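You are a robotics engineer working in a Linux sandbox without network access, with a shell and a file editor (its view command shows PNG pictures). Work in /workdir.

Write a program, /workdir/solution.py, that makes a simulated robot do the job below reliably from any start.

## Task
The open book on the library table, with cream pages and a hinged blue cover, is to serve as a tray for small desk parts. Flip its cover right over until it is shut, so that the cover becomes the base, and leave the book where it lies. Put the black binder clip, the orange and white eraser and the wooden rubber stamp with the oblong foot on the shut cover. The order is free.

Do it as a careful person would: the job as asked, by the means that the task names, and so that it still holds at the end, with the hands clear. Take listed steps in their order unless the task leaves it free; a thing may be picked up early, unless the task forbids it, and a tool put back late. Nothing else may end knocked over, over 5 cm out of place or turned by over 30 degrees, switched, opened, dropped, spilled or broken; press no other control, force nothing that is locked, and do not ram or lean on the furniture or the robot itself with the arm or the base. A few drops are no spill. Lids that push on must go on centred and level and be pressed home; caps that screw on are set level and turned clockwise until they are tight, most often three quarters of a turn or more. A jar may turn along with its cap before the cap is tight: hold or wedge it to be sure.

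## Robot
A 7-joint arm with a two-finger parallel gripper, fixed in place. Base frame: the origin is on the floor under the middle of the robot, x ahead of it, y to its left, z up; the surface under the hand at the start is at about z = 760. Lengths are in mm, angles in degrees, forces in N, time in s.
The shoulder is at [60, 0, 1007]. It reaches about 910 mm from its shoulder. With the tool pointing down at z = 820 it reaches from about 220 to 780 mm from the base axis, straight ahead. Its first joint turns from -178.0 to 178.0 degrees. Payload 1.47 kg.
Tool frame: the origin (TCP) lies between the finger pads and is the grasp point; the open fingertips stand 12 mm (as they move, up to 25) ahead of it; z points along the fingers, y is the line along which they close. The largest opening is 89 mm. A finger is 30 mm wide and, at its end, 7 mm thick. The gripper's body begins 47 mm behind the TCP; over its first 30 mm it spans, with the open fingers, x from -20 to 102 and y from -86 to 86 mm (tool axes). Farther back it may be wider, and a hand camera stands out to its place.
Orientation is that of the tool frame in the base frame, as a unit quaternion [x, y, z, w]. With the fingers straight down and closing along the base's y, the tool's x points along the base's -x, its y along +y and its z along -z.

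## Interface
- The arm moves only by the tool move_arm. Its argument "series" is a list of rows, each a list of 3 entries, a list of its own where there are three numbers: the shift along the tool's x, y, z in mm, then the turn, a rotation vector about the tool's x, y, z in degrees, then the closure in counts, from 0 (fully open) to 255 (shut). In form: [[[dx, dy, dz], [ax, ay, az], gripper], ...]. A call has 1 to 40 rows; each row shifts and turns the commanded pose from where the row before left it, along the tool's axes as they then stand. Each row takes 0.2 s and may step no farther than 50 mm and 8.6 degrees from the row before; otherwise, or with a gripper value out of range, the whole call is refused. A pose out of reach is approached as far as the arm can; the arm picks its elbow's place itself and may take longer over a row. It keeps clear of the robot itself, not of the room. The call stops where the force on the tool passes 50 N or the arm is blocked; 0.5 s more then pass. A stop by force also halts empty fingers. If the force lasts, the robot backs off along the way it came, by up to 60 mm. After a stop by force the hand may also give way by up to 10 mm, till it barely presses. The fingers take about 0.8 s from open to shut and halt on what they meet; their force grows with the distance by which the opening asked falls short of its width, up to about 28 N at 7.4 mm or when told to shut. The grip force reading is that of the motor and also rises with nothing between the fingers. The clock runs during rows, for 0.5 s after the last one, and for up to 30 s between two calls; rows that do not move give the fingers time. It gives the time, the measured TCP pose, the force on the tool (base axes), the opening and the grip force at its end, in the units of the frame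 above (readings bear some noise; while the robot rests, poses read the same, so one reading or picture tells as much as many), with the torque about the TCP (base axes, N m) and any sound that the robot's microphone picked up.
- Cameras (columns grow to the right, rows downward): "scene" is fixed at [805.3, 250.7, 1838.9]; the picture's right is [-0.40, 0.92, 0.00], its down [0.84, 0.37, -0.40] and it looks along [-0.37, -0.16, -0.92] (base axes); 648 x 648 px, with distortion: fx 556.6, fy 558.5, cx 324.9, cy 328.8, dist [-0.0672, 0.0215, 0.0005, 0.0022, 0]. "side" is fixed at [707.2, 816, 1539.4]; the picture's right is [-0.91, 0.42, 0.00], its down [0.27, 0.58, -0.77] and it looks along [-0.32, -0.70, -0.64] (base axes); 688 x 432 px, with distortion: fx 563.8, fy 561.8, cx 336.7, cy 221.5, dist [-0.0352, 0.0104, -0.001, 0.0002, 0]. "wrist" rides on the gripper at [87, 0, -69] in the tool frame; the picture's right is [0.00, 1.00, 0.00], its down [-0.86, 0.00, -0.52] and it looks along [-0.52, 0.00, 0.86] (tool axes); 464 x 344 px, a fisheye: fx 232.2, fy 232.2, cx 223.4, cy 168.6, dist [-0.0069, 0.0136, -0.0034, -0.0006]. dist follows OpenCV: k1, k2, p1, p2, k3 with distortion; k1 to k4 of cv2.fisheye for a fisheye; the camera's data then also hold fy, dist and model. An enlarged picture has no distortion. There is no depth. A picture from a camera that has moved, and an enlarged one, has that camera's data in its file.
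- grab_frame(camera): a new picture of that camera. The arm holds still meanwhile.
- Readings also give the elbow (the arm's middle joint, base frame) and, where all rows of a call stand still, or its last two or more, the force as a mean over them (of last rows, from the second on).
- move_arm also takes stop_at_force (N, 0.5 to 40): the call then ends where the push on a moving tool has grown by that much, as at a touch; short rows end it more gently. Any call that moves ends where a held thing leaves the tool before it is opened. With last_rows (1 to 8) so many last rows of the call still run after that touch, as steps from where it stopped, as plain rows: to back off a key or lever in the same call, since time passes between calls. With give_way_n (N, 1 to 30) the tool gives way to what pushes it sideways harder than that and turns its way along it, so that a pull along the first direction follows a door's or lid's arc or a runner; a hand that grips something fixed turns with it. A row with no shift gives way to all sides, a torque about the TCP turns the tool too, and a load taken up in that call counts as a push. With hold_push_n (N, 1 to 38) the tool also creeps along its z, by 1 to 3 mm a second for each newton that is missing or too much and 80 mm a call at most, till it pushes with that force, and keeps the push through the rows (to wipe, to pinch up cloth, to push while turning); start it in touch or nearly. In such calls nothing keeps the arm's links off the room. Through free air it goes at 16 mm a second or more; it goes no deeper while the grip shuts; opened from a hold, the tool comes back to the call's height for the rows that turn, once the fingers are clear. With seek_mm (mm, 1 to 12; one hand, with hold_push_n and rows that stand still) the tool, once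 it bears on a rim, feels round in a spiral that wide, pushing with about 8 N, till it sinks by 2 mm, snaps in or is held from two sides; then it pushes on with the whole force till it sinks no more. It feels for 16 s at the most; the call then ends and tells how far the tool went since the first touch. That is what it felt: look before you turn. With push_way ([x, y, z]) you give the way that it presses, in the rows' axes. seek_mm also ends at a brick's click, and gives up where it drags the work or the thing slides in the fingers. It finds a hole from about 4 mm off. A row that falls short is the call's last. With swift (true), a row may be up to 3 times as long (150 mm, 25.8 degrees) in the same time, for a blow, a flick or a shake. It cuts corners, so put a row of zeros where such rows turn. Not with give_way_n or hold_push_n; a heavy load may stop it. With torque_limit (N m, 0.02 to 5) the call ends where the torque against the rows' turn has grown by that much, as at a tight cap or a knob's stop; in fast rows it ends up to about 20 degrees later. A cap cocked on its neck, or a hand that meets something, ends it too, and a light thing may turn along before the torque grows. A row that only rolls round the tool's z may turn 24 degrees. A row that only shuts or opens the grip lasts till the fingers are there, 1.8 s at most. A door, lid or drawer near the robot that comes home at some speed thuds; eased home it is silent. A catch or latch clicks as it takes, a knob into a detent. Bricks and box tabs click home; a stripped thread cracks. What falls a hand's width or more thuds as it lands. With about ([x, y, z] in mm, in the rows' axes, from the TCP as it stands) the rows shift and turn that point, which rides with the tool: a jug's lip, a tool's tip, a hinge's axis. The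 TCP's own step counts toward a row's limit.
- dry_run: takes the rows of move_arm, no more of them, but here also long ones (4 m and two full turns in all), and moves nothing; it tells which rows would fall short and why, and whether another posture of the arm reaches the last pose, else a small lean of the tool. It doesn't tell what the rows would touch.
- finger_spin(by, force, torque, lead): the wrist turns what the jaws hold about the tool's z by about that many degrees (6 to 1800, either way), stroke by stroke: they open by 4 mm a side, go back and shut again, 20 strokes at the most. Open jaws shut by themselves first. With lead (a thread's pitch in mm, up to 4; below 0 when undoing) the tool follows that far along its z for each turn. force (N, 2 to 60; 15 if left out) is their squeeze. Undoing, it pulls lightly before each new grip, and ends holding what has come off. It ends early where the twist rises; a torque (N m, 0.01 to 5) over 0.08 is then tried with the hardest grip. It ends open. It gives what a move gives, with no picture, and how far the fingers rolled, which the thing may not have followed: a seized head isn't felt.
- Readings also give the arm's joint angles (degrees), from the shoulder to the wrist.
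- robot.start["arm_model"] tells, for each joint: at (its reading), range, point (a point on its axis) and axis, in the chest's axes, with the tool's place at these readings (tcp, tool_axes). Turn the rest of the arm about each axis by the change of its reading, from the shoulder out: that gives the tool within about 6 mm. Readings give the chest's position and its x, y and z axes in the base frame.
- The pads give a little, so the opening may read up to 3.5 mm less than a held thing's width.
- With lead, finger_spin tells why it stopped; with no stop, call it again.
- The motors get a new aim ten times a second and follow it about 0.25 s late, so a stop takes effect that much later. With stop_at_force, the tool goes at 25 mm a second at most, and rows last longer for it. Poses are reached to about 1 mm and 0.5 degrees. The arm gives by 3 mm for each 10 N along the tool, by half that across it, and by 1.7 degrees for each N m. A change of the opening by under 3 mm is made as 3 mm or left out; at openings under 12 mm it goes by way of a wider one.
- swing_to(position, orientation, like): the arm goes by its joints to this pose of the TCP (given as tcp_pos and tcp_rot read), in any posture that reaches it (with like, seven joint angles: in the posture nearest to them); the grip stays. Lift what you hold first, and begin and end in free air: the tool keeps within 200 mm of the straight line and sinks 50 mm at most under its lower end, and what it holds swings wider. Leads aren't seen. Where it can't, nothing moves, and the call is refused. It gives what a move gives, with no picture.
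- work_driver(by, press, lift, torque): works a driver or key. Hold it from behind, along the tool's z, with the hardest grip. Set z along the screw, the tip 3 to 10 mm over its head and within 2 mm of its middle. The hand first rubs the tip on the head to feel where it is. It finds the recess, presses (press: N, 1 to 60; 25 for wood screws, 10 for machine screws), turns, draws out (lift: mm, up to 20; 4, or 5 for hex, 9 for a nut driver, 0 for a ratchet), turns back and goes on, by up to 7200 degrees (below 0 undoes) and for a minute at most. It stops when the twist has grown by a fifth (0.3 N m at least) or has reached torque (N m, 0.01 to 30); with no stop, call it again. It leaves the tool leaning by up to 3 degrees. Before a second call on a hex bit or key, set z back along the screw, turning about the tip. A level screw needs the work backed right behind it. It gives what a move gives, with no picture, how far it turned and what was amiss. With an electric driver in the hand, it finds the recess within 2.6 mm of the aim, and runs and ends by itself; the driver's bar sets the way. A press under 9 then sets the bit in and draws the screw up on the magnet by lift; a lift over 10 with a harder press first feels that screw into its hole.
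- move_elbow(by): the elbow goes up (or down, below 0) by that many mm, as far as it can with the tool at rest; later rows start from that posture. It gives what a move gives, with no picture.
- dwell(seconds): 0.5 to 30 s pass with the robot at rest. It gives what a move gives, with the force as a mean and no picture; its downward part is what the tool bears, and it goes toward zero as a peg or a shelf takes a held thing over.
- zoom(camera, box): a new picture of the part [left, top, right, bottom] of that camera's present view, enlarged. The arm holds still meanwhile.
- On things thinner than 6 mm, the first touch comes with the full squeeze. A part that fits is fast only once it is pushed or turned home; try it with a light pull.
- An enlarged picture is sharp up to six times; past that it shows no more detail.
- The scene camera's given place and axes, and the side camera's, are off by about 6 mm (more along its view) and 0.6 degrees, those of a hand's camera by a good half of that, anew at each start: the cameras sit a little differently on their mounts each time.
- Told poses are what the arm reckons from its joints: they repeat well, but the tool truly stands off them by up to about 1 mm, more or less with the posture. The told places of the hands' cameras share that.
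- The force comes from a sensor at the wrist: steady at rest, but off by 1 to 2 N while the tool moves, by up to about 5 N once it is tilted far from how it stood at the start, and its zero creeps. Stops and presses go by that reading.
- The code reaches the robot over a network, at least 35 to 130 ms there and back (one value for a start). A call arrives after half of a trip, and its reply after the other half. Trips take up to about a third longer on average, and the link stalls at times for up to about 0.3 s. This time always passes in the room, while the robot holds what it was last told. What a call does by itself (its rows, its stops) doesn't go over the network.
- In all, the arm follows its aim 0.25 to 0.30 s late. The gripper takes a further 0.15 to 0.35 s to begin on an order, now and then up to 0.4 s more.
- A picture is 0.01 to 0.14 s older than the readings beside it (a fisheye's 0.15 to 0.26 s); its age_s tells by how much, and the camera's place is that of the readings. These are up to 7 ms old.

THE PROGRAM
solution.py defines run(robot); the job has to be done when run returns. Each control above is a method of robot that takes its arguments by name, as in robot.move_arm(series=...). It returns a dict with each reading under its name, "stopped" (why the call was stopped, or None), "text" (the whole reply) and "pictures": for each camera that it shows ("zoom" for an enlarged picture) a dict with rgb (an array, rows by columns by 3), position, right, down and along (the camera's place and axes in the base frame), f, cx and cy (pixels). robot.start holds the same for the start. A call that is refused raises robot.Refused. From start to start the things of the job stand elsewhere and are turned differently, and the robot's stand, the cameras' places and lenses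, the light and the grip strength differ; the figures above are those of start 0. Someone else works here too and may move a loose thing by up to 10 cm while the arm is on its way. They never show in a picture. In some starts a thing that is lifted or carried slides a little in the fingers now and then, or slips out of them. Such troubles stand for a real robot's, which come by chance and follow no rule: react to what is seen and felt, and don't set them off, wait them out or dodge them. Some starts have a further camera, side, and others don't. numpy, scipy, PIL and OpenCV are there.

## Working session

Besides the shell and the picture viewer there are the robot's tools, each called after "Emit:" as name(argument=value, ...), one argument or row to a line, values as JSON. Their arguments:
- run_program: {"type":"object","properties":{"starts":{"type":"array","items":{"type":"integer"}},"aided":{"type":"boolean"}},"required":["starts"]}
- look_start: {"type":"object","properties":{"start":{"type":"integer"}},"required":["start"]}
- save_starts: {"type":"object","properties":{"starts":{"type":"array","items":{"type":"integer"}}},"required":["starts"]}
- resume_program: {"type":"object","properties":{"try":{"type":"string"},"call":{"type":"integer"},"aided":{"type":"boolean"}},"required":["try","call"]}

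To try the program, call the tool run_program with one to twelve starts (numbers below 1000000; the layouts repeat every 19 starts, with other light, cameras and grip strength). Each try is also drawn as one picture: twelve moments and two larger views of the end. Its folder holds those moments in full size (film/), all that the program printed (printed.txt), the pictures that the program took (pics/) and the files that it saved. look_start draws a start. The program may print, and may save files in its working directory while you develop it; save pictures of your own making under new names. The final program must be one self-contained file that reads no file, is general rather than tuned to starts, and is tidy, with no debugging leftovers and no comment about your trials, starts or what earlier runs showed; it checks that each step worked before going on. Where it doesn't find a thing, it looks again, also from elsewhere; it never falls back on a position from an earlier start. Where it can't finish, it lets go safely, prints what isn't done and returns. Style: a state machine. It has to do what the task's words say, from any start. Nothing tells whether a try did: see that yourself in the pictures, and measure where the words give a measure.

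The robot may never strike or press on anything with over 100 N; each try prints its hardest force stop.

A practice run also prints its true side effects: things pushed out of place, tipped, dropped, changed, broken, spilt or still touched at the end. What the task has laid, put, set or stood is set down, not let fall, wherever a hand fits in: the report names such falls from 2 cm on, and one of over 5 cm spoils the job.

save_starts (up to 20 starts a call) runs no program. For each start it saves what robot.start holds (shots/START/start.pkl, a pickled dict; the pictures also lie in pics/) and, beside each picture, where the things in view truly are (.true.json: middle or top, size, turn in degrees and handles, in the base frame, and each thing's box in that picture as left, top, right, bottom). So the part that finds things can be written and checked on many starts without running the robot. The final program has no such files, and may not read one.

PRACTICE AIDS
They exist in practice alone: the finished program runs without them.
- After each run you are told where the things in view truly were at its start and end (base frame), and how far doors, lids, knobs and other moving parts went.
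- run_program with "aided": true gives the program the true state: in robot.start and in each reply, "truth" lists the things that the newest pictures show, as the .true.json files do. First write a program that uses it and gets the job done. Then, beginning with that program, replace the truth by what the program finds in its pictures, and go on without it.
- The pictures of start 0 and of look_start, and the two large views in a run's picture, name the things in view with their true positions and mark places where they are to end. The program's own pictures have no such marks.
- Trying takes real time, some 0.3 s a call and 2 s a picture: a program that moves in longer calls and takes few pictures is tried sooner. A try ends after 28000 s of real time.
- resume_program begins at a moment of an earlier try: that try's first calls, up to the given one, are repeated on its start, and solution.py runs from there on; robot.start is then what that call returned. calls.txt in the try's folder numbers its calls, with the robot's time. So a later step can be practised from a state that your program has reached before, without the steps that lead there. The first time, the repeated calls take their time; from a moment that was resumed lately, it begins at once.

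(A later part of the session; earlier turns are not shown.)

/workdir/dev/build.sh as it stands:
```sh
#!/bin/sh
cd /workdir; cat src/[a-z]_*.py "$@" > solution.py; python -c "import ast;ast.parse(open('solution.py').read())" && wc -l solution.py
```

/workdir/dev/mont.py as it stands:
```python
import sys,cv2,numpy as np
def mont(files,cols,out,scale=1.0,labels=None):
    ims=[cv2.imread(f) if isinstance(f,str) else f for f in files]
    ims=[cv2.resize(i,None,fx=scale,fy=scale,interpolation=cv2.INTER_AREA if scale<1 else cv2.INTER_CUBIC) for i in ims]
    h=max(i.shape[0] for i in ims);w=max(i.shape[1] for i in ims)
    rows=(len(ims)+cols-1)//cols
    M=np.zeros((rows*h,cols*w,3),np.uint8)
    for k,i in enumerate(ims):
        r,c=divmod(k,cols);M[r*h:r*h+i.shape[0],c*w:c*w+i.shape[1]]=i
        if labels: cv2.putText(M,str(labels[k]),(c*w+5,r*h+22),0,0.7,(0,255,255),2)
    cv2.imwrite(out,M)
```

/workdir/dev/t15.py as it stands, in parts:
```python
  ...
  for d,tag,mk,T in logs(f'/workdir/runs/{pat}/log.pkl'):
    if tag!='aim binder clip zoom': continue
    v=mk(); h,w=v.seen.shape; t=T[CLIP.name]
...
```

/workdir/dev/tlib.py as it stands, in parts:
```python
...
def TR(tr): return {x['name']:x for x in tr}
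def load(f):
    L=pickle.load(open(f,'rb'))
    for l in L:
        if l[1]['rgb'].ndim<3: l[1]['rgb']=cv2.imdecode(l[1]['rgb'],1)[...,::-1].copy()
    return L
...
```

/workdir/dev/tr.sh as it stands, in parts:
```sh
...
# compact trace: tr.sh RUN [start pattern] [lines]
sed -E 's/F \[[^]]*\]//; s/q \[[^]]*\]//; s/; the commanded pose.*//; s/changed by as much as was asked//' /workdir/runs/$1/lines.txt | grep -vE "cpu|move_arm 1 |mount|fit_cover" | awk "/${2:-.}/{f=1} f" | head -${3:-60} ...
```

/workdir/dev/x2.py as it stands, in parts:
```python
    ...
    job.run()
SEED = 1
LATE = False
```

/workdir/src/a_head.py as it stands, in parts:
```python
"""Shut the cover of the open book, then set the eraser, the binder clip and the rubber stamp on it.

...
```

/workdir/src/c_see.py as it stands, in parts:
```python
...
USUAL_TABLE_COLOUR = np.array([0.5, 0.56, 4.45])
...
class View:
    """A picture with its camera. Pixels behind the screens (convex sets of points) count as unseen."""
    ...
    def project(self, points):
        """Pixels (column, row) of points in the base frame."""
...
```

```bash
cd /workdir/dev && cat > t29.py <<'E'
from tlib import *
rows={True:[],False:[]}
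for f in sorted(glob.glob('/workdir/runs/03[01]_*/log.pkl'))+sorted(glob.glob('/workdir/runs/029_*/log.pkl')):
    L=load(f); got=set()
    for k,(tag,pic,tr,o,p,R,m) in enumerate(L):
        t=TR(tr).get('binder clip')
        if tag=='aim binder clip zoom' and t and t['centre'][2]<772 and (t['tilt']<5 or t['tilt']>150):
            down=t['tilt']>150
            if down in got: continue
            v=View(pic,USUAL_TABLE_COLOUR,[],m); c=v.project(np.array(t['centre'],float)); s=np.linalg.norm(v.project(np.array(t['centre'],float)+v.camera.rot[:,0]*36)-c)
            im=cv2.getRectSubPix(pic['rgb'],(int(2*s),int(2*s)),tuple(map(float,c))); im=cv2.resize(im,(300,300),interpolation=cv2.INTER_CUBIC)
            im=(255*(im/255.)**0.55).astype(np.uint8)
            cv2.putText(im,f.split('/')[-2]+(' DOWN' if down else ' up'),(3,15),0,0.5,(255,255,0)); rows[down].append(im); got.add(down)
n=min(4,len(rows[True])); print(len(rows[True]),len(rows[False]))
cv2.imwrite('/workdir/pics/c6_a.png',np.vstack([np.hstack(rows[True][:n]),np.hstack(rows[False][:n]),np.hstack(rows[False][n:2*n])])[...,::-1])
E
python t29.py
```

```text
3 14
```

View /workdir/pics/c6_a.png

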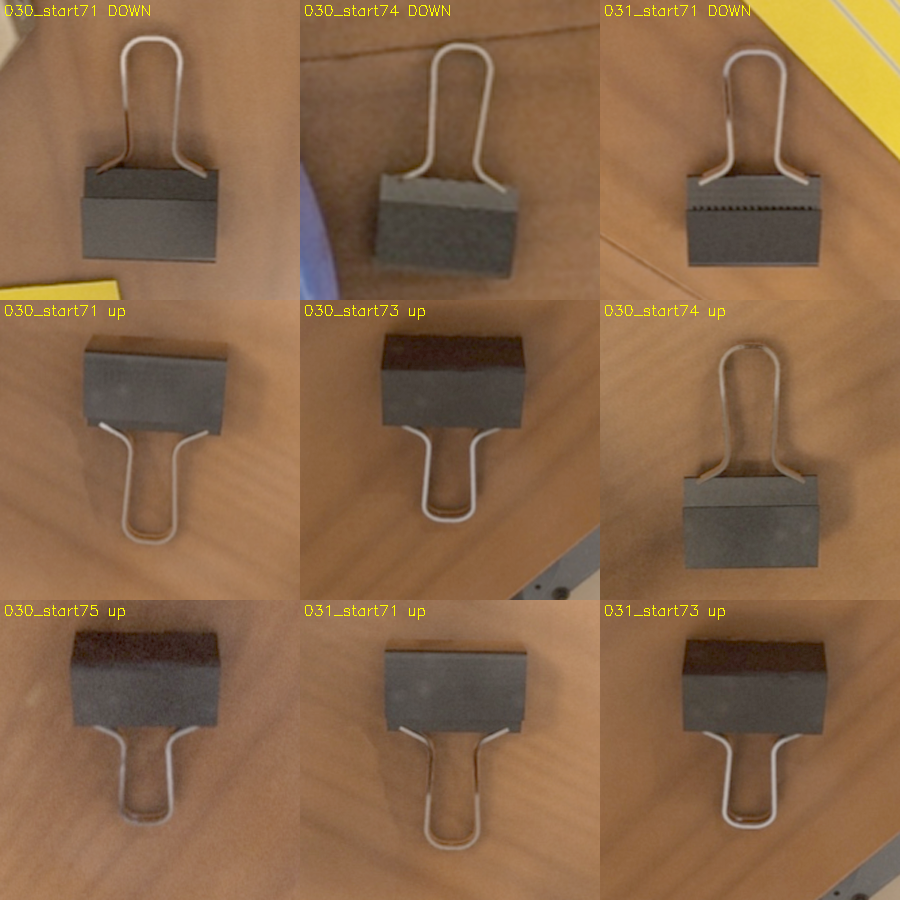

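```bash
cd /workdir/dev && sed -i 's/^LATE = False/LATE = True/; s/^SEED = 1/SEED = 2/' x2.py && ./build.sh dev/hook.py dev/x2.py
```

```text
1788 solution.py
```

Emit:
run_program(
  starts=[61,62,63,64,65,66],
  aided=true,
)

```text
start 61: the program ran to its end; ended at 351 s after 199 calls; force stops 0; side effects: binder clip was let fall 2 cm into its place; picture: runs/032_start61/film.png
truly, at the start (base frame, mm): book cover middle [354.0, 410.0, 883.0], turned to 185.0 degrees (shut 0.0, open 185.0); binder clip middle [660.0, 148.0, 768.0], turned -168.0 degrees; eraser middle [671.0, -49.0, 766.0], turned -98.0 degrees; rubber stamp middle [816.0, -1.0, 799.0], turned 6.0 degrees
truly, at the end (base frame, mm): book cover middle [451.0, 317.0, 882.0], turned to -0.0 degrees (shut 0.0, open 185.0); binder clip middle [482.0, 291.0, 887.0], turned 81.0 degrees; eraser middle [489.0, 356.0, 878.0], turned 139.0 degrees; rubber stamp middle [445.0, 303.0, 928.0], turned 137.0 degrees; book middle [446.0, 318.0, 869.0], turned -41.0 degrees; lid middle [408.0, 302.0, 847.0], turned -45.0 degrees; biscuit tin middle [408.0, 302.0, 802.0], turned -45.0 degrees; index card middle [764.0, 170.0, 761.0], turned -49.0 degrees
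truly, parts that move: book cover turns from 0 (shut) to 185 (open) degrees: 185 at the start, -0 to 185 on the way, -0 at the end; kitchen scale tare button slides from 0 (shut) to 2 (open) mm: -0 at the start, -0 to -0 on the way, -0 at the end; kettle switch turns from 0 (shut) to 14 (open) degrees: 0 at the start, 0 to 0 on the way, 0 at the end; desk lamp switch slides from 0 (shut) to 2 (open) mm: -0 at the start, -0 to -0 on the way, -0 at the end
drop eraser row 30/33 at [494.0, 357.0, 894.0] yaw 134 -> [539.0, 331.0, 871.0] yaw 143.0 tilt 12
CARRY: the part slipped out of the fingers
drop binder row 25/31 at [444.0, 282.0, 912.0] yaw 148 -> [473.0, 283.0, 890.0] yaw 163.0 tilt 12
CARRY: the part slipped out of the fingers
drop rubber row 30/37 at [496.0, 297.0, 912.0] yaw -57 -> [551.0, 283.0, 809.0] yaw 155.0 tilt 37
CARRY: the part slipped out of the fingers
PUSH_FREE: no way to take the rubber stamp where it lies
GRIP: the rubber stamp was not between the fingers
Done: the book is shut, with all three parts on it.
pr fb ca sh in fp ai ai gr ca re in fp ai ai gr ca se in fp ai ai gr ca re in fp ai ai gr ca re in fp ai ai pu re in fp ai ai gr fp ai ai pu fp ai ai pu fp ai ai gr ca se in

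start 62: the program ran to its end; ended at 594 s after 304 calls; force stops 0; side effects: none; picture: runs/032_start62/film.png
truly, at the start (base frame, mm): book cover middle [354.0, 410.0, 883.0], turned to 185.0 degrees (shut 0.0, open 185.0); binder clip middle [568.0, -36.0, 768.0], turned -38.0 degrees; eraser middle [662.0, 46.0, 766.0], turned 142.0 degrees; rubber stamp middle [870.0, -92.0, 799.0], turned 1.0 degrees
truly, at the end (base frame, mm): book cover middle [451.0, 314.0, 882.0], turned to -0.0 degrees (shut 0.0, open 185.0); binder clip middle [414.0, 278.0, 901.0], turned -135.0 degrees; eraser middle [491.0, 357.0, 878.0], turned 134.0 degrees; rubber stamp middle [460.0, 321.0, 921.0], turned -46.0 degrees; book middle [446.0, 315.0, 869.0], turned -46.0 degrees; lid middle [408.0, 302.0, 847.0], turned -45.0 degrees; biscuit tin middle [408.0, 302.0, 802.0], turned -45.0 degrees
truly, parts that move: book cover turns from 0 (shut) to 185 (open) degrees: 185 at the start, -0 to 185 on the way, -0 at the end; left table drawer slides from 0 (shut) to 281 (open) mm: 0 at the start, 0 to 0 on the way, 0 at the end; kitchen scale tare button slides from 0 (shut) to 2 (open) mm: -0 at the start, -0 to -0 on the way, -0 at the end; kettle switch turns from 0 (shut) to 14 (open) degrees: 0 at the start, 0 to 0 on the way, 0 at the end; desk lamp switch slides from 0 (shut) to 2 (open) mm: -0 at the start, -0 to -0 on the way, -0 at the end
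drop eraser row 11/15 at [517.0, 337.0, 890.0] yaw 135 -> [557.0, 278.0, 771.0] yaw 111.0 tilt 90
CARRY: the part slipped out of the fingers
drop binder row 20/25 at [456.0, 268.0, 912.0] yaw -38 -> [698.0, 85.0, 768.0] yaw -16.0 tilt 0
CARRY: the part slipped out of the fingers
drop rubber row 16/24 at [612.0, 277.0, 875.0] yaw -33 -> [660.0, 391.0, 776.0] yaw 43.0 tilt 89
CARRY: the part slipped out of the fingers
Done: the book is shut, with all three parts on it.
pr fb ca sh in fp ai ai gr ca re in fp ai pu fp ai pu fp ai pu fp ai ai gr ca se fp ai ai gr ca se fp ai ai gr ca se fp ai ai gr ca se fp ai ai gr ca se in fp ai ai gr ca re in fp ai ai gr ca se in fp ai ai gr ca re in fp ai pu fp ai ai gr ca se fp ai ai gr ca se fp ai ai gr ca se fp ai ai gr ca se in

start 63: the program ran to its end; ended at 248 s after 150 calls; force stops 0; side effects: none; picture: runs/032_start63/film.png
truly, at the start (base frame, mm): book cover middle [354.0, 339.0, 883.0], turned to 185.0 degrees (shut 0.0, open 185.0); binder clip middle [636.0, -169.0, 768.0], turned 1.0 degrees; eraser middle [591.0, -10.0, 766.0], turned -33.0 degrees; rubber stamp middle [803.0, -107.0, 799.0], turned -69.0 degrees; book middle [446.0, 245.0, 870.0], turned -45.0 degrees; lid middle [408.0, 231.0, 848.0], turned -45.0 degrees
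truly, at the end (base frame, mm): book cover middle [451.0, 244.0, 882.0], turned to -0.0 degrees (shut 0.0, open 185.0); binder clip middle [413.0, 205.0, 902.0], turned 45.0 degrees; eraser middle [491.0, 283.0, 878.0], turned -46.0 degrees; rubber stamp middle [455.0, 248.0, 922.0], turned 136.0 degrees; book middle [446.0, 245.0, 869.0], turned -45.0 degrees; lid middle [408.0, 231.0, 847.0], turned -45.0 degrees; biscuit tin middle [408.0, 231.0, 802.0], turned -45.0 degrees
truly, parts that move: book cover turns from 0 (shut) to 185 (open) degrees: 185 at the start, -0 to 185 on the way, -0 at the end; kitchen scale tare button slides from 0 (shut) to 2 (open) mm: -0 at the start, -0 to -0 on the way, -0 at the end; middle table drawer slides from 0 (shut) to 281 (open) mm: 0 at the start, 0 to 0 on the way, 0 at the end; left table drawer slides from 0 (shut) to 281 (open) mm: 0 at the start, 0 to 0 on the way, 0 at the end; kettle switch turns from 0 (shut) to 14 (open) degrees: 0 at the start, 0 to 0 on the way, 0 at the end
drop eraser row 9/14 at [542.0, 246.0, 890.0] yaw -43 -> [596.0, 179.0, 766.0] yaw -44.0 tilt 0
CARRY: the part slipped out of the fingers
drop binder row 13/19 at [527.0, 176.0, 902.0] yaw 124 -> [583.0, 158.0, 768.0] yaw 126.0 tilt 0
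CARRY: the part slipped out of the fingers
drop rubber row 18/21 at [454.0, 246.0, 907.0] yaw 134 -> [548.0, 207.0, 799.0] yaw 24.0 tilt 0
CARRY: the part slipped out of the fingers
Done: the book is shut, with all three parts on it.
pr fb ca sh in fp ai ai gr ca re in fp ai ai gr ca se in fp ai ai gr ca re in fp ai ai gr ca se in fp ai ai gr ca re in fp ai ai gr ca se in

start 64: the program ran to its end; ended at 342 s after 182 calls; force stops 0; side effects: binder clip was let fall 3 cm into its place; picture: runs/032_start64/film.png
truly, at the start (base frame, mm): book cover middle [354.0, 410.0, 883.0], turned to 185.0 degrees (shut 0.0, open 185.0); binder clip middle [508.0, 40.0, 768.0], turned -174.0 degrees; eraser middle [806.0, 7.0, 766.0], turned 87.0 degrees; rubber stamp middle [706.0, -139.0, 799.0], turned -103.0 degrees; book middle [446.0, 316.0, 870.0], turned -45.0 degrees; lid middle [408.0, 302.0, 848.0], turned -45.0 degrees
truly, at the end (base frame, mm): book cover middle [451.0, 314.0, 882.0], turned to -0.0 degrees (shut 0.0, open 185.0); binder clip middle [449.0, 263.0, 896.0], turned 61.0 degrees; eraser middle [491.0, 357.0, 878.0], turned 134.0 degrees; rubber stamp middle [470.0, 330.0, 918.0], turned 136.0 degrees; book middle [446.0, 315.0, 869.0], turned -46.0 degrees; lid middle [408.0, 302.0, 847.0], turned -45.0 degrees; biscuit tin middle [408.0, 302.0, 802.0], turned -45.0 degrees
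truly, parts that move: book cover turns from 0 (shut) to 185 (open) degrees: 185 at the start, -0 to 185 on the way, -0 at the end; kitchen scale tare button slides from 0 (shut) to 2 (open) mm: -0 at the start, -0 to -0 on the way, -0 at the end; kettle switch turns from 0 (shut) to 14 (open) degrees: 0 at the start, 0 to 0 on the way, 0 at the end
drop eraser row 12/20 at [585.0, 254.0, 883.0] yaw 119 -> [613.0, 221.0, 766.0] yaw 73.0 tilt 180
CARRY: the part slipped out of the fingers
drop binder row 30/33 at [418.0, 280.0, 918.0] yaw 134 -> [449.0, 263.0, 896.0] yaw 151.0 tilt 12
CARRY: the part slipped out of the fingers
drop rubber row 20/23 at [466.0, 328.0, 903.0] yaw 134 -> [511.0, 241.0, 799.0] yaw 47.0 tilt 0
CARRY: the part slipped out of the fingers
Done: the book is shut, with all three parts on it.
pr fb ca sh in fp ai ai gr ca re in fp ai ai gr ca se fp ai ai gr ca se fp ai ai gr ca se in fp ai ai gr ca re in fp ai ai gr ca re in fp ai ai pu fp ai ai gr ca se in

start 65: the program ran to its end; ended at 316 s after 171 calls; force stops 0; side effects: eraser was let fall 2 cm into its place; picture: runs/032_start65/film.png
truly, at the start (base frame, mm): book cover middle [319.0, 446.0, 883.0], turned to 185.0 degrees (shut 0.0, open 185.0); binder clip middle [705.0, -6.0, 768.0], turned -41.0 degrees; eraser middle [582.0, 270.0, 766.0], turned -112.0 degrees; rubber stamp middle [586.0, -81.0, 799.0], turned 128.0 degrees
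truly, at the end (base frame, mm): book cover middle [416.0, 350.0, 882.0], turned to -0.0 degrees (shut 0.0, open 185.0); binder clip middle [379.0, 311.0, 902.0], turned -135.0 degrees; eraser middle [492.0, 377.0, 872.0], turned 156.0 degrees; rubber stamp middle [421.0, 358.0, 921.0], turned -43.0 degrees; book middle [411.0, 351.0, 869.0], turned -46.0 degrees; lid middle [373.0, 337.0, 847.0], turned -45.0 degrees; biscuit tin middle [373.0, 337.0, 802.0], turned -45.0 degrees
truly, parts that move: book cover turns from 0 (shut) to 185 (open) degrees: 185 at the start, -0 to 185 on the way, -0 at the end; kitchen scale tare button slides from 0 (shut) to 2 (open) mm: -0 at the start, -0 to -0 on the way, -0 at the end; kettle switch turns from 0 (shut) to 14 (open) degrees: 0 at the start, 0 to 0 on the way, 0 at the end; desk lamp switch slides from 0 (shut) to 2 (open) mm: -0 at the start, -0 to -0 on the way, -0 at the end
drop eraser row 20/25 at [472.0, 385.0, 894.0] yaw 144 -> [492.0, 377.0, 872.0] yaw 156.0 tilt 12
CARRY: the part slipped out of the fingers
drop binder row 13/20 at [511.0, 282.0, 903.0] yaw -25 -> [574.0, 264.0, 768.0] yaw -26.0 tilt 0
CARRY: the part slipped out of the fingers
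drop rubber row 16/21 at [475.0, 314.0, 903.0] yaw 135 -> [583.0, 408.0, 776.0] yaw -165.0 tilt 89
CARRY: the part slipped out of the fingers
Done: the book is shut, with all three parts on it.
pr fb ca sh in fp ai ai gr ca re in fp ai ai gr ca re in fp ai ai gr ca se in fp ai ai gr ca re in fp ai ai gr ca se fp ai fp ai ai gr ca se fp ai ai gr ca se in

start 66: the program ran to its end; ended at 442 s after 249 calls; force stops 0; side effects: binder clip tipped; picture: runs/032_start66/film.png
truly, at the start (base frame, mm): book cover middle [354.0, 410.0, 883.0], turned to 185.0 degrees (shut 0.0, open 185.0); binder clip middle [678.0, -41.0, 768.0], turned -158.0 degrees; eraser middle [562.0, 183.0, 766.0], turned 14.0 degrees; rubber stamp middle [603.0, 96.0, 799.0], turned -54.0 degrees
truly, at the end (base frame, mm): book cover middle [451.0, 314.0, 882.0], turned to -0.0 degrees (shut 0.0, open 185.0); binder clip middle [412.0, 278.0, 895.0], turned -134.0 degrees; eraser middle [492.0, 356.0, 878.0], turned -46.0 degrees; rubber stamp middle [460.0, 320.0, 921.0], turned -38.0 degrees; book middle [446.0, 315.0, 869.0], turned -46.0 degrees; lid middle [408.0, 302.0, 847.0], turned -45.0 degrees; biscuit tin middle [408.0, 302.0, 802.0], turned -45.0 degrees
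truly, parts that move: book cover turns from 0 (shut) to 185 (open) degrees: 185 at the start, -0 to 185 on the way, -0 at the end; kitchen scale tare button slides from 0 (shut) to 2 (open) mm: -0 at the start, -0 to -0 on the way, -0 at the end; kettle switch turns from 0 (shut) to 14 (open) degrees: 0 at the start, 0 to 0 on the way, 0 at the end
drop eraser row 10/17 at [552.0, 328.0, 887.0] yaw -30 -> [686.0, 262.0, 771.0] yaw 171.0 tilt 90
CARRY: the part slipped out of the fingers
drop binder row 12/17 at [496.0, 273.0, 907.0] yaw -49 -> [599.0, 244.0, 762.0] yaw 93.0 tilt 166
CARRY: the part slipped out of the fingers
GRIP: the rubber stamp was not between the fingers
drop rubber row 6/13 at [560.0, 257.0, 894.0] yaw 133 -> [490.0, 208.0, 782.0] yaw -159.0 tilt 108
CARRY: the part slipped out of the fingers
GRIP: the rubber stamp was not between the fingers
Done: the book is shut, with all three parts on it.
pr fb ca sh in fp ai ai gr ca re in fp ai ai gr ca se fp ai ai gr ca se in fp ai ai gr ca re in fp ai ai gr ca se in fp ai ai gr fp ai ai gr ca re in fp ai pu fp ai fp ai gr ca se fp ai fp ai gr fp ai gr ca se fp ai ai gr ca se in
```

View /workdir/runs/032_start61/film.png

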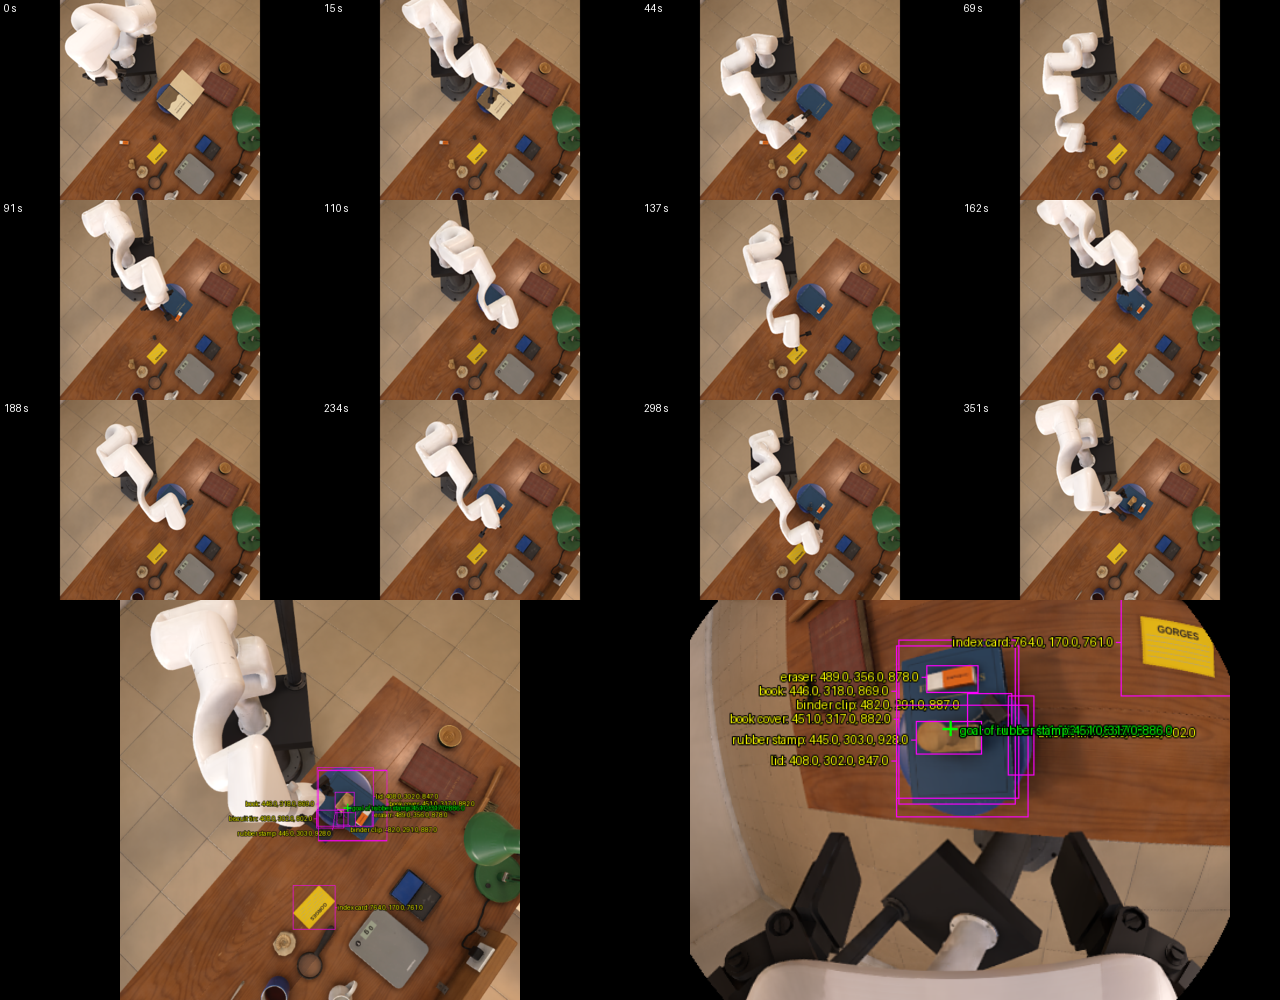

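```bash
cd /workdir; sed -E 's/q \[[^]]*\]//; s/; the commanded pose.*//; s/changed by as much as was asked//' runs/032_start61/lines.txt | grep -vE "cpu|move_arm 1 |mount|fit eraser|fit binder" | awk '/drop rubber/{f=1} f' | cut -c1-190 | head -90
```

```text
   drop rubber row 30/37 at [496.0, 297.0, 912.0] yaw -57 -> [551.0, 283.0, 809.0] yaw 155.0 tilt 37
>> recover rubber stamp call 116 pic 52
   call 117 move_arm 4 189.3 [525.6, 299.6, 1027.4] F [-0.3, 0.5, -0.2] w 0.0   
>> inspect call 117 pic 52
   call 118 move_arm 18 193.5 [417.5, 289.4, 1135.2] F [-0.2, -0.1, -0.1] w 0.0   
   fit_cover cover 0.92 [-0.0, 0.1, 0.4] [-1.9, 1.2, 0.1]
   fit rubber stamp upright q0.36 [552.2, 287.6, 904.4] [('uprigh', -135), ('short ', -160), ('label ', -453)] ('err', [1.2, 4.6, 95.4], 'tilt', 37)
>> find_part rubber stamp call 122 pic 55
   call 123 move_arm 5 199.1 [474.4, 255.7, 1023.0] F [-0.1, 0.0, 0.0] w 88.9   
   fit rubber stamp upright q0.68 [557.2, 280.0, 799.0] [('uprigh', 1558), ('short ', 1263), ('label ', 1143)] ('err', [6.2, -3.0, -10.0], 'tilt', 37)
>> aim rubber stamp call 125 pic 57
   call 127 move_arm 17 206.3 [563.0, 274.9, 917.3] F [0.0, 0.0, 0.2] w 58.8   
   fit rubber stamp upright q0.64 [541.4, 286.2, 799.0] [('uprigh', 1538), ('short ', 1099), ('label ', 1009)] ('err', [-9.6, 3.2, -10.0], 'tilt', 37)
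   plan w 31 59 tilt 5 roll 68 97 over -129 -> upright [-0.0, -0.0, 39.0]
>> aim rubber stamp call 129 pic 59
>> push_free rubber stamp call 129 pic 59
>> recover rubber stamp call 129 pic 59
   call 130 move_arm 4 215.3 [566.8, 271.6, 971.6] F [-0.3, 0.1, 0.0] w 58.8   
>> inspect call 130 pic 59
   call 131 move_arm 16 219.1 [416.2, 289.5, 1135.4] F [0.2, 0.4, 0.0] w 58.8   
   fit_cover cover 0.91 [-0.1, 0.3, -0.2] [-2.0, 1.5, -0.1]
   fit rubber stamp upright q0.36 [547.4, 289.1, 904.9] [('uprigh', -165), ('short ', -183), ('label ', -507)] ('err', [-3.6, 6.1, 95.9], 'tilt', 37)
>> find_part rubber stamp call 135 pic 62
   call 136 move_arm 5 224.3 [474.5, 256.3, 1023.8] F [-0.2, 0.1, 0.3] w 88.9   
   fit rubber stamp upright q0.69 [556.7, 280.2, 799.0] [('uprigh', 1547), ('short ', 1255), ('label ', 1117)] ('err', [5.7, -2.8, -10.0], 'tilt', 37)
>> aim rubber stamp call 138 pic 64
   call 140 move_arm 17 231.4 [563.9, 275.4, 916.4] F [-0.1, 0.2, 0.3] w 58.8   
   fit rubber stamp upright q0.62 [541.9, 287.2, 799.0] [('uprigh', 1534), ('short ', 1128), ('label ', 1026)] ('err', [-9.1, 4.2, -10.0], 'tilt', 37)
   plan w 31 59 tilt 5 roll 66 97 over -129 -> upright [-0.0, -0.0, 39.0]
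>> aim rubber stamp call 142 pic 66
   call 144 move_arm 2 235.6 [562.4, 271.7, 913.5] F [-0.4, 0.1, 0.0] w 46.9   
   plan w 31 47 tilt 15 roll 63 37 over -119 -> upright [0.0, 28.0, 39.0]
>> grip rubber stamp call 144 pic 66
   call 145 move_arm 19 240.0 [541.9, 287.1, 825.8] F [0.1, 0.2, 0.3] w 46.9   
   call 149 move_arm 5 245.1 [561.4, 270.6, 910.3] F [-0.1, 0.0, 0.0] w 46.9   
>> find_part rubber stamp call 149 pic 67
   call 150 move_arm 17 249.2 [476.9, 248.7, 1023.8] F [-0.2, 0.0, -0.1] w 46.9   
   fit rubber stamp upright q0.75 [552.1, 282.4, 799.0] [('uprigh', 1460), ('short ', 1261), ('label ', 1086)] ('err', [3.1, -1.6, -9.0], 'tilt', 31)
>> aim rubber stamp call 153 pic 69
   call 155 move_arm 15 257.6 [559.1, 278.1, 916.5] F [-0.1, 0.1, 0.1] w 58.8   
   fit rubber stamp upright q0.61 [542.3, 288.9, 799.0] [('uprigh', 1477), ('short ', 1108), ('label ', 965)] ('err', [-6.7, 4.9, -9.0], 'tilt', 31)
   plan w 31 59 tilt 5 roll 64 82 over -131 -> upright [-0.0, -0.0, 39.0]
>> aim rubber stamp call 157 pic 71
>> push_free rubber stamp call 157 pic 71
   call 159 move_arm 4 266.9 [535.9, 193.3, 873.5] F [-0.3, 0.1, 0.0] w 0.0   
   call 160 move_arm 19 271.3 [516.2, 227.0, 789.6] F [0.0, 0.1, 0.3] w 0.0   
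   call 161 move_arm 40 277.5 [555.5, 293.2, 790.8] F [-0.4, 0.2, 0.2] w 0.0  stopped in row 28: the force on the tool 
   call 162 move_arm 7 279.6 [575.3, 259.9, 872.4] F [0.0, 0.3, 0.0] w 0.0   
>> find_part rubber stamp call 162 pic 71
   call 163 move_arm 15 283.3 [477.9, 251.0, 1023.8] F [0.0, 0.1, -0.1] w 0.0   
   fit rubber stamp upright q0.54 [550.5, 326.7, 799.0] [('uprigh', 824), ('short ', 752), ('label ', 743)] ('err', [-0.5, 1.7, 0.0], 'tilt', 0)
>> aim rubber stamp call 166 pic 73
   call 168 move_arm 15 291.5 [600.3, 301.9, 872.6] F [0.0, 0.0, 0.8] w 58.1   
   fit rubber stamp upright q0.79 [549.0, 326.3, 799.0] [('uprigh', 2014), ('short ', 1833), ('label ', 514)] ('err', [-2.0, 1.3, 0.0], 'tilt', 0)
   plan w 30 58 tilt 25 roll 53 -89 over -48 -> upright [0.0, 28.0, 39.0]
>> aim rubber stamp call 170 pic 75
>> push_free rubber stamp call 170 pic 75
   call 172 move_arm 9 300.4 [569.8, 221.5, 854.7] F [0.0, 0.1, 0.2] w 0.0   
   call 173 move_arm 19 304.8 [536.9, 277.6, 790.2] F [0.3, 0.0, 0.1] w 0.0   
   call 174 move_arm 34 312.2 [588.5, 365.9, 792.7] F [0.4, -0.2, 0.0] w 0.0   
   call 175 move_arm 6 314.0 [620.4, 309.1, 855.6] F [0.4, -0.1, 0.0] w 0.0   
>> find_part rubber stamp call 175 pic 75
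   call 176 move_arm 17 318.0 [486.7, 285.0, 1024.5] F [0.4, -0.3, -0.1] w 0.0   
   fit rubber stamp upright q0.90 [581.8, 400.3, 799.0] [('uprigh', 2132), ('short ', 1110), ('label ', 1049)] ('err', [-0.2, 0.3, 0.0], 'tilt', 0)
>> aim rubber stamp call 179 pic 77
   call 181 move_arm 6 324.8 [582.6, 400.4, 918.1] F [-0.2, -0.1, 0.3] w 58.8   
   fit rubber stamp upright q0.88 [581.0, 398.5, 799.0] [('uprigh', 2006), ('label ', 1193), ('short ', 1181)] ('err', [-1.0, -1.5, 0.0], 'tilt', 0)
   plan w 31 59 tilt 0 roll 10 53 over -51 -> upright [-0.0, -0.0, 39.0]
>> aim rubber stamp call 183 pic 79
   call 184 move_arm 2 327.6 [581.1, 397.9, 915.7] F [0.1, -0.2, 0.1] w 58.8   
   plan w 31 59 tilt 0 roll 12 53 over -52 -> upright [0.0, 28.0, 39.0]
>> grip rubber stamp call 184 pic 79
   call 185 move_arm 18 331.7 [580.0, 398.5, 827.2] F [0.5, -0.2, 0.2] w 58.8   
>> carry rubber stamp call 187 pic 80
   call 188 move_arm 12 336.4 [447.5, 304.5, 976.2] F [0.5, -0.1, -0.3] w 30.4   
>> set_down rubber stamp call 188 pic 80
   call 189 move_arm 26 340.0 [444.1, 302.7, 957.8] F [0.4, 0.1, 0.2] w 30.8  stopped in row 15: the force on the tool 
   call 190 move_arm 13 341.1 [444.2, 302.9, 957.5] F [0.1, 0.2, 0.5] w 30.4  stopped in row 3: the force on the tool 
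   call 192 move_arm 4 343.6 [454.5, 308.5, 1011.0] F [-0.1, -0.2, 0.1] w 46.9   
>> inspect call 192 pic 80
   call 193 move_arm 14 347.0 [417.1, 288.8, 1134.8] F [0.3, 0.0, 0.1] w 46.9   
   fit_cover cover 0.9 [-0.2, 2.7, -1.4] [-2.2, 1.3, -1.5]
   fit rubber stamp upright q0.91 [445.3, 301.5, 922.8] [('uprigh', 1833), ('short ', 1104), ('label ', 737)] ('err', [0.3, -1.5, -5.2], 'tilt', 11)
   call 197 move_arm 5 351.0 [484.4, 210.3, 1110.9] F [0.2, 0.0, 0.4] w 88.9   
   fit_cover cover 0.94 [2.3, -1.7, 0.3] [0.1, -0.5, -1.2]
   fit rubber stamp upright q0.78 [442.6, 304.1, 923.9] [('uprigh', 2117), ('short ', 1627), ('label ', 1361)] ('err', [-2.4, 1.1, -4.1], 'tilt', 11)
```

```bash
cd /workdir && dev/build.sh && cp solution.py dev/final_v3.py && awk 'length>120{print "long "FNR}' solution.py; python -m pyflakes solution.py 2>&1 | head; python - <<'E'
import ast,re,collections
s=open('/workdir/solution.py').read(); t=ast.parse(s)
names=[n.name for n in ast.walk(t) if isinstance(n,(ast.FunctionDef,ast.ClassDef))]+[x.id for n in t.body if isinstance(n,ast.Assign) for tg in n.targets for x in ast.walk(tg) if isinstance(x,ast.Name)]+[a.asname or a.name for n in t.body if isinstance(n,(ast.Import,ast.ImportFrom)) for a in n.names]
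print('used once:',[n for n in set(names) if len(re.findall(r'\b'+re.escape(n)+r'\b',s))<2])
print(re.findall(r'.*(?:truth|open\(|pickle|TODO|debug).*',s))
E
diff dev/final_v2.py solution.py | grep -c '^[<>]'; grep -n -B3 -A1 '^# ------' solution.py | grep -A4 -B1 "return None\|return tool" | head -30
```

```text
1699 solution.py
python3.13: No module named pyflakes
used once: ['set_down', 'recover', 'inspect', 'aim', 'find_part', '__matmul__', 'find_book', 'shut_cover', 'prepare', 'push_free', 'calibrate']
[]
122
--
774-    return tool
775-
776-
777:# ---------------------------------------------------------------- planning
778-
--
1125-            return start, end
1126-    return None
1127:# ---------------------------------------------------------------- the robot
1128-
--
1271-        return View(picture, wide.table, wide.screens, self.mount_error)
```

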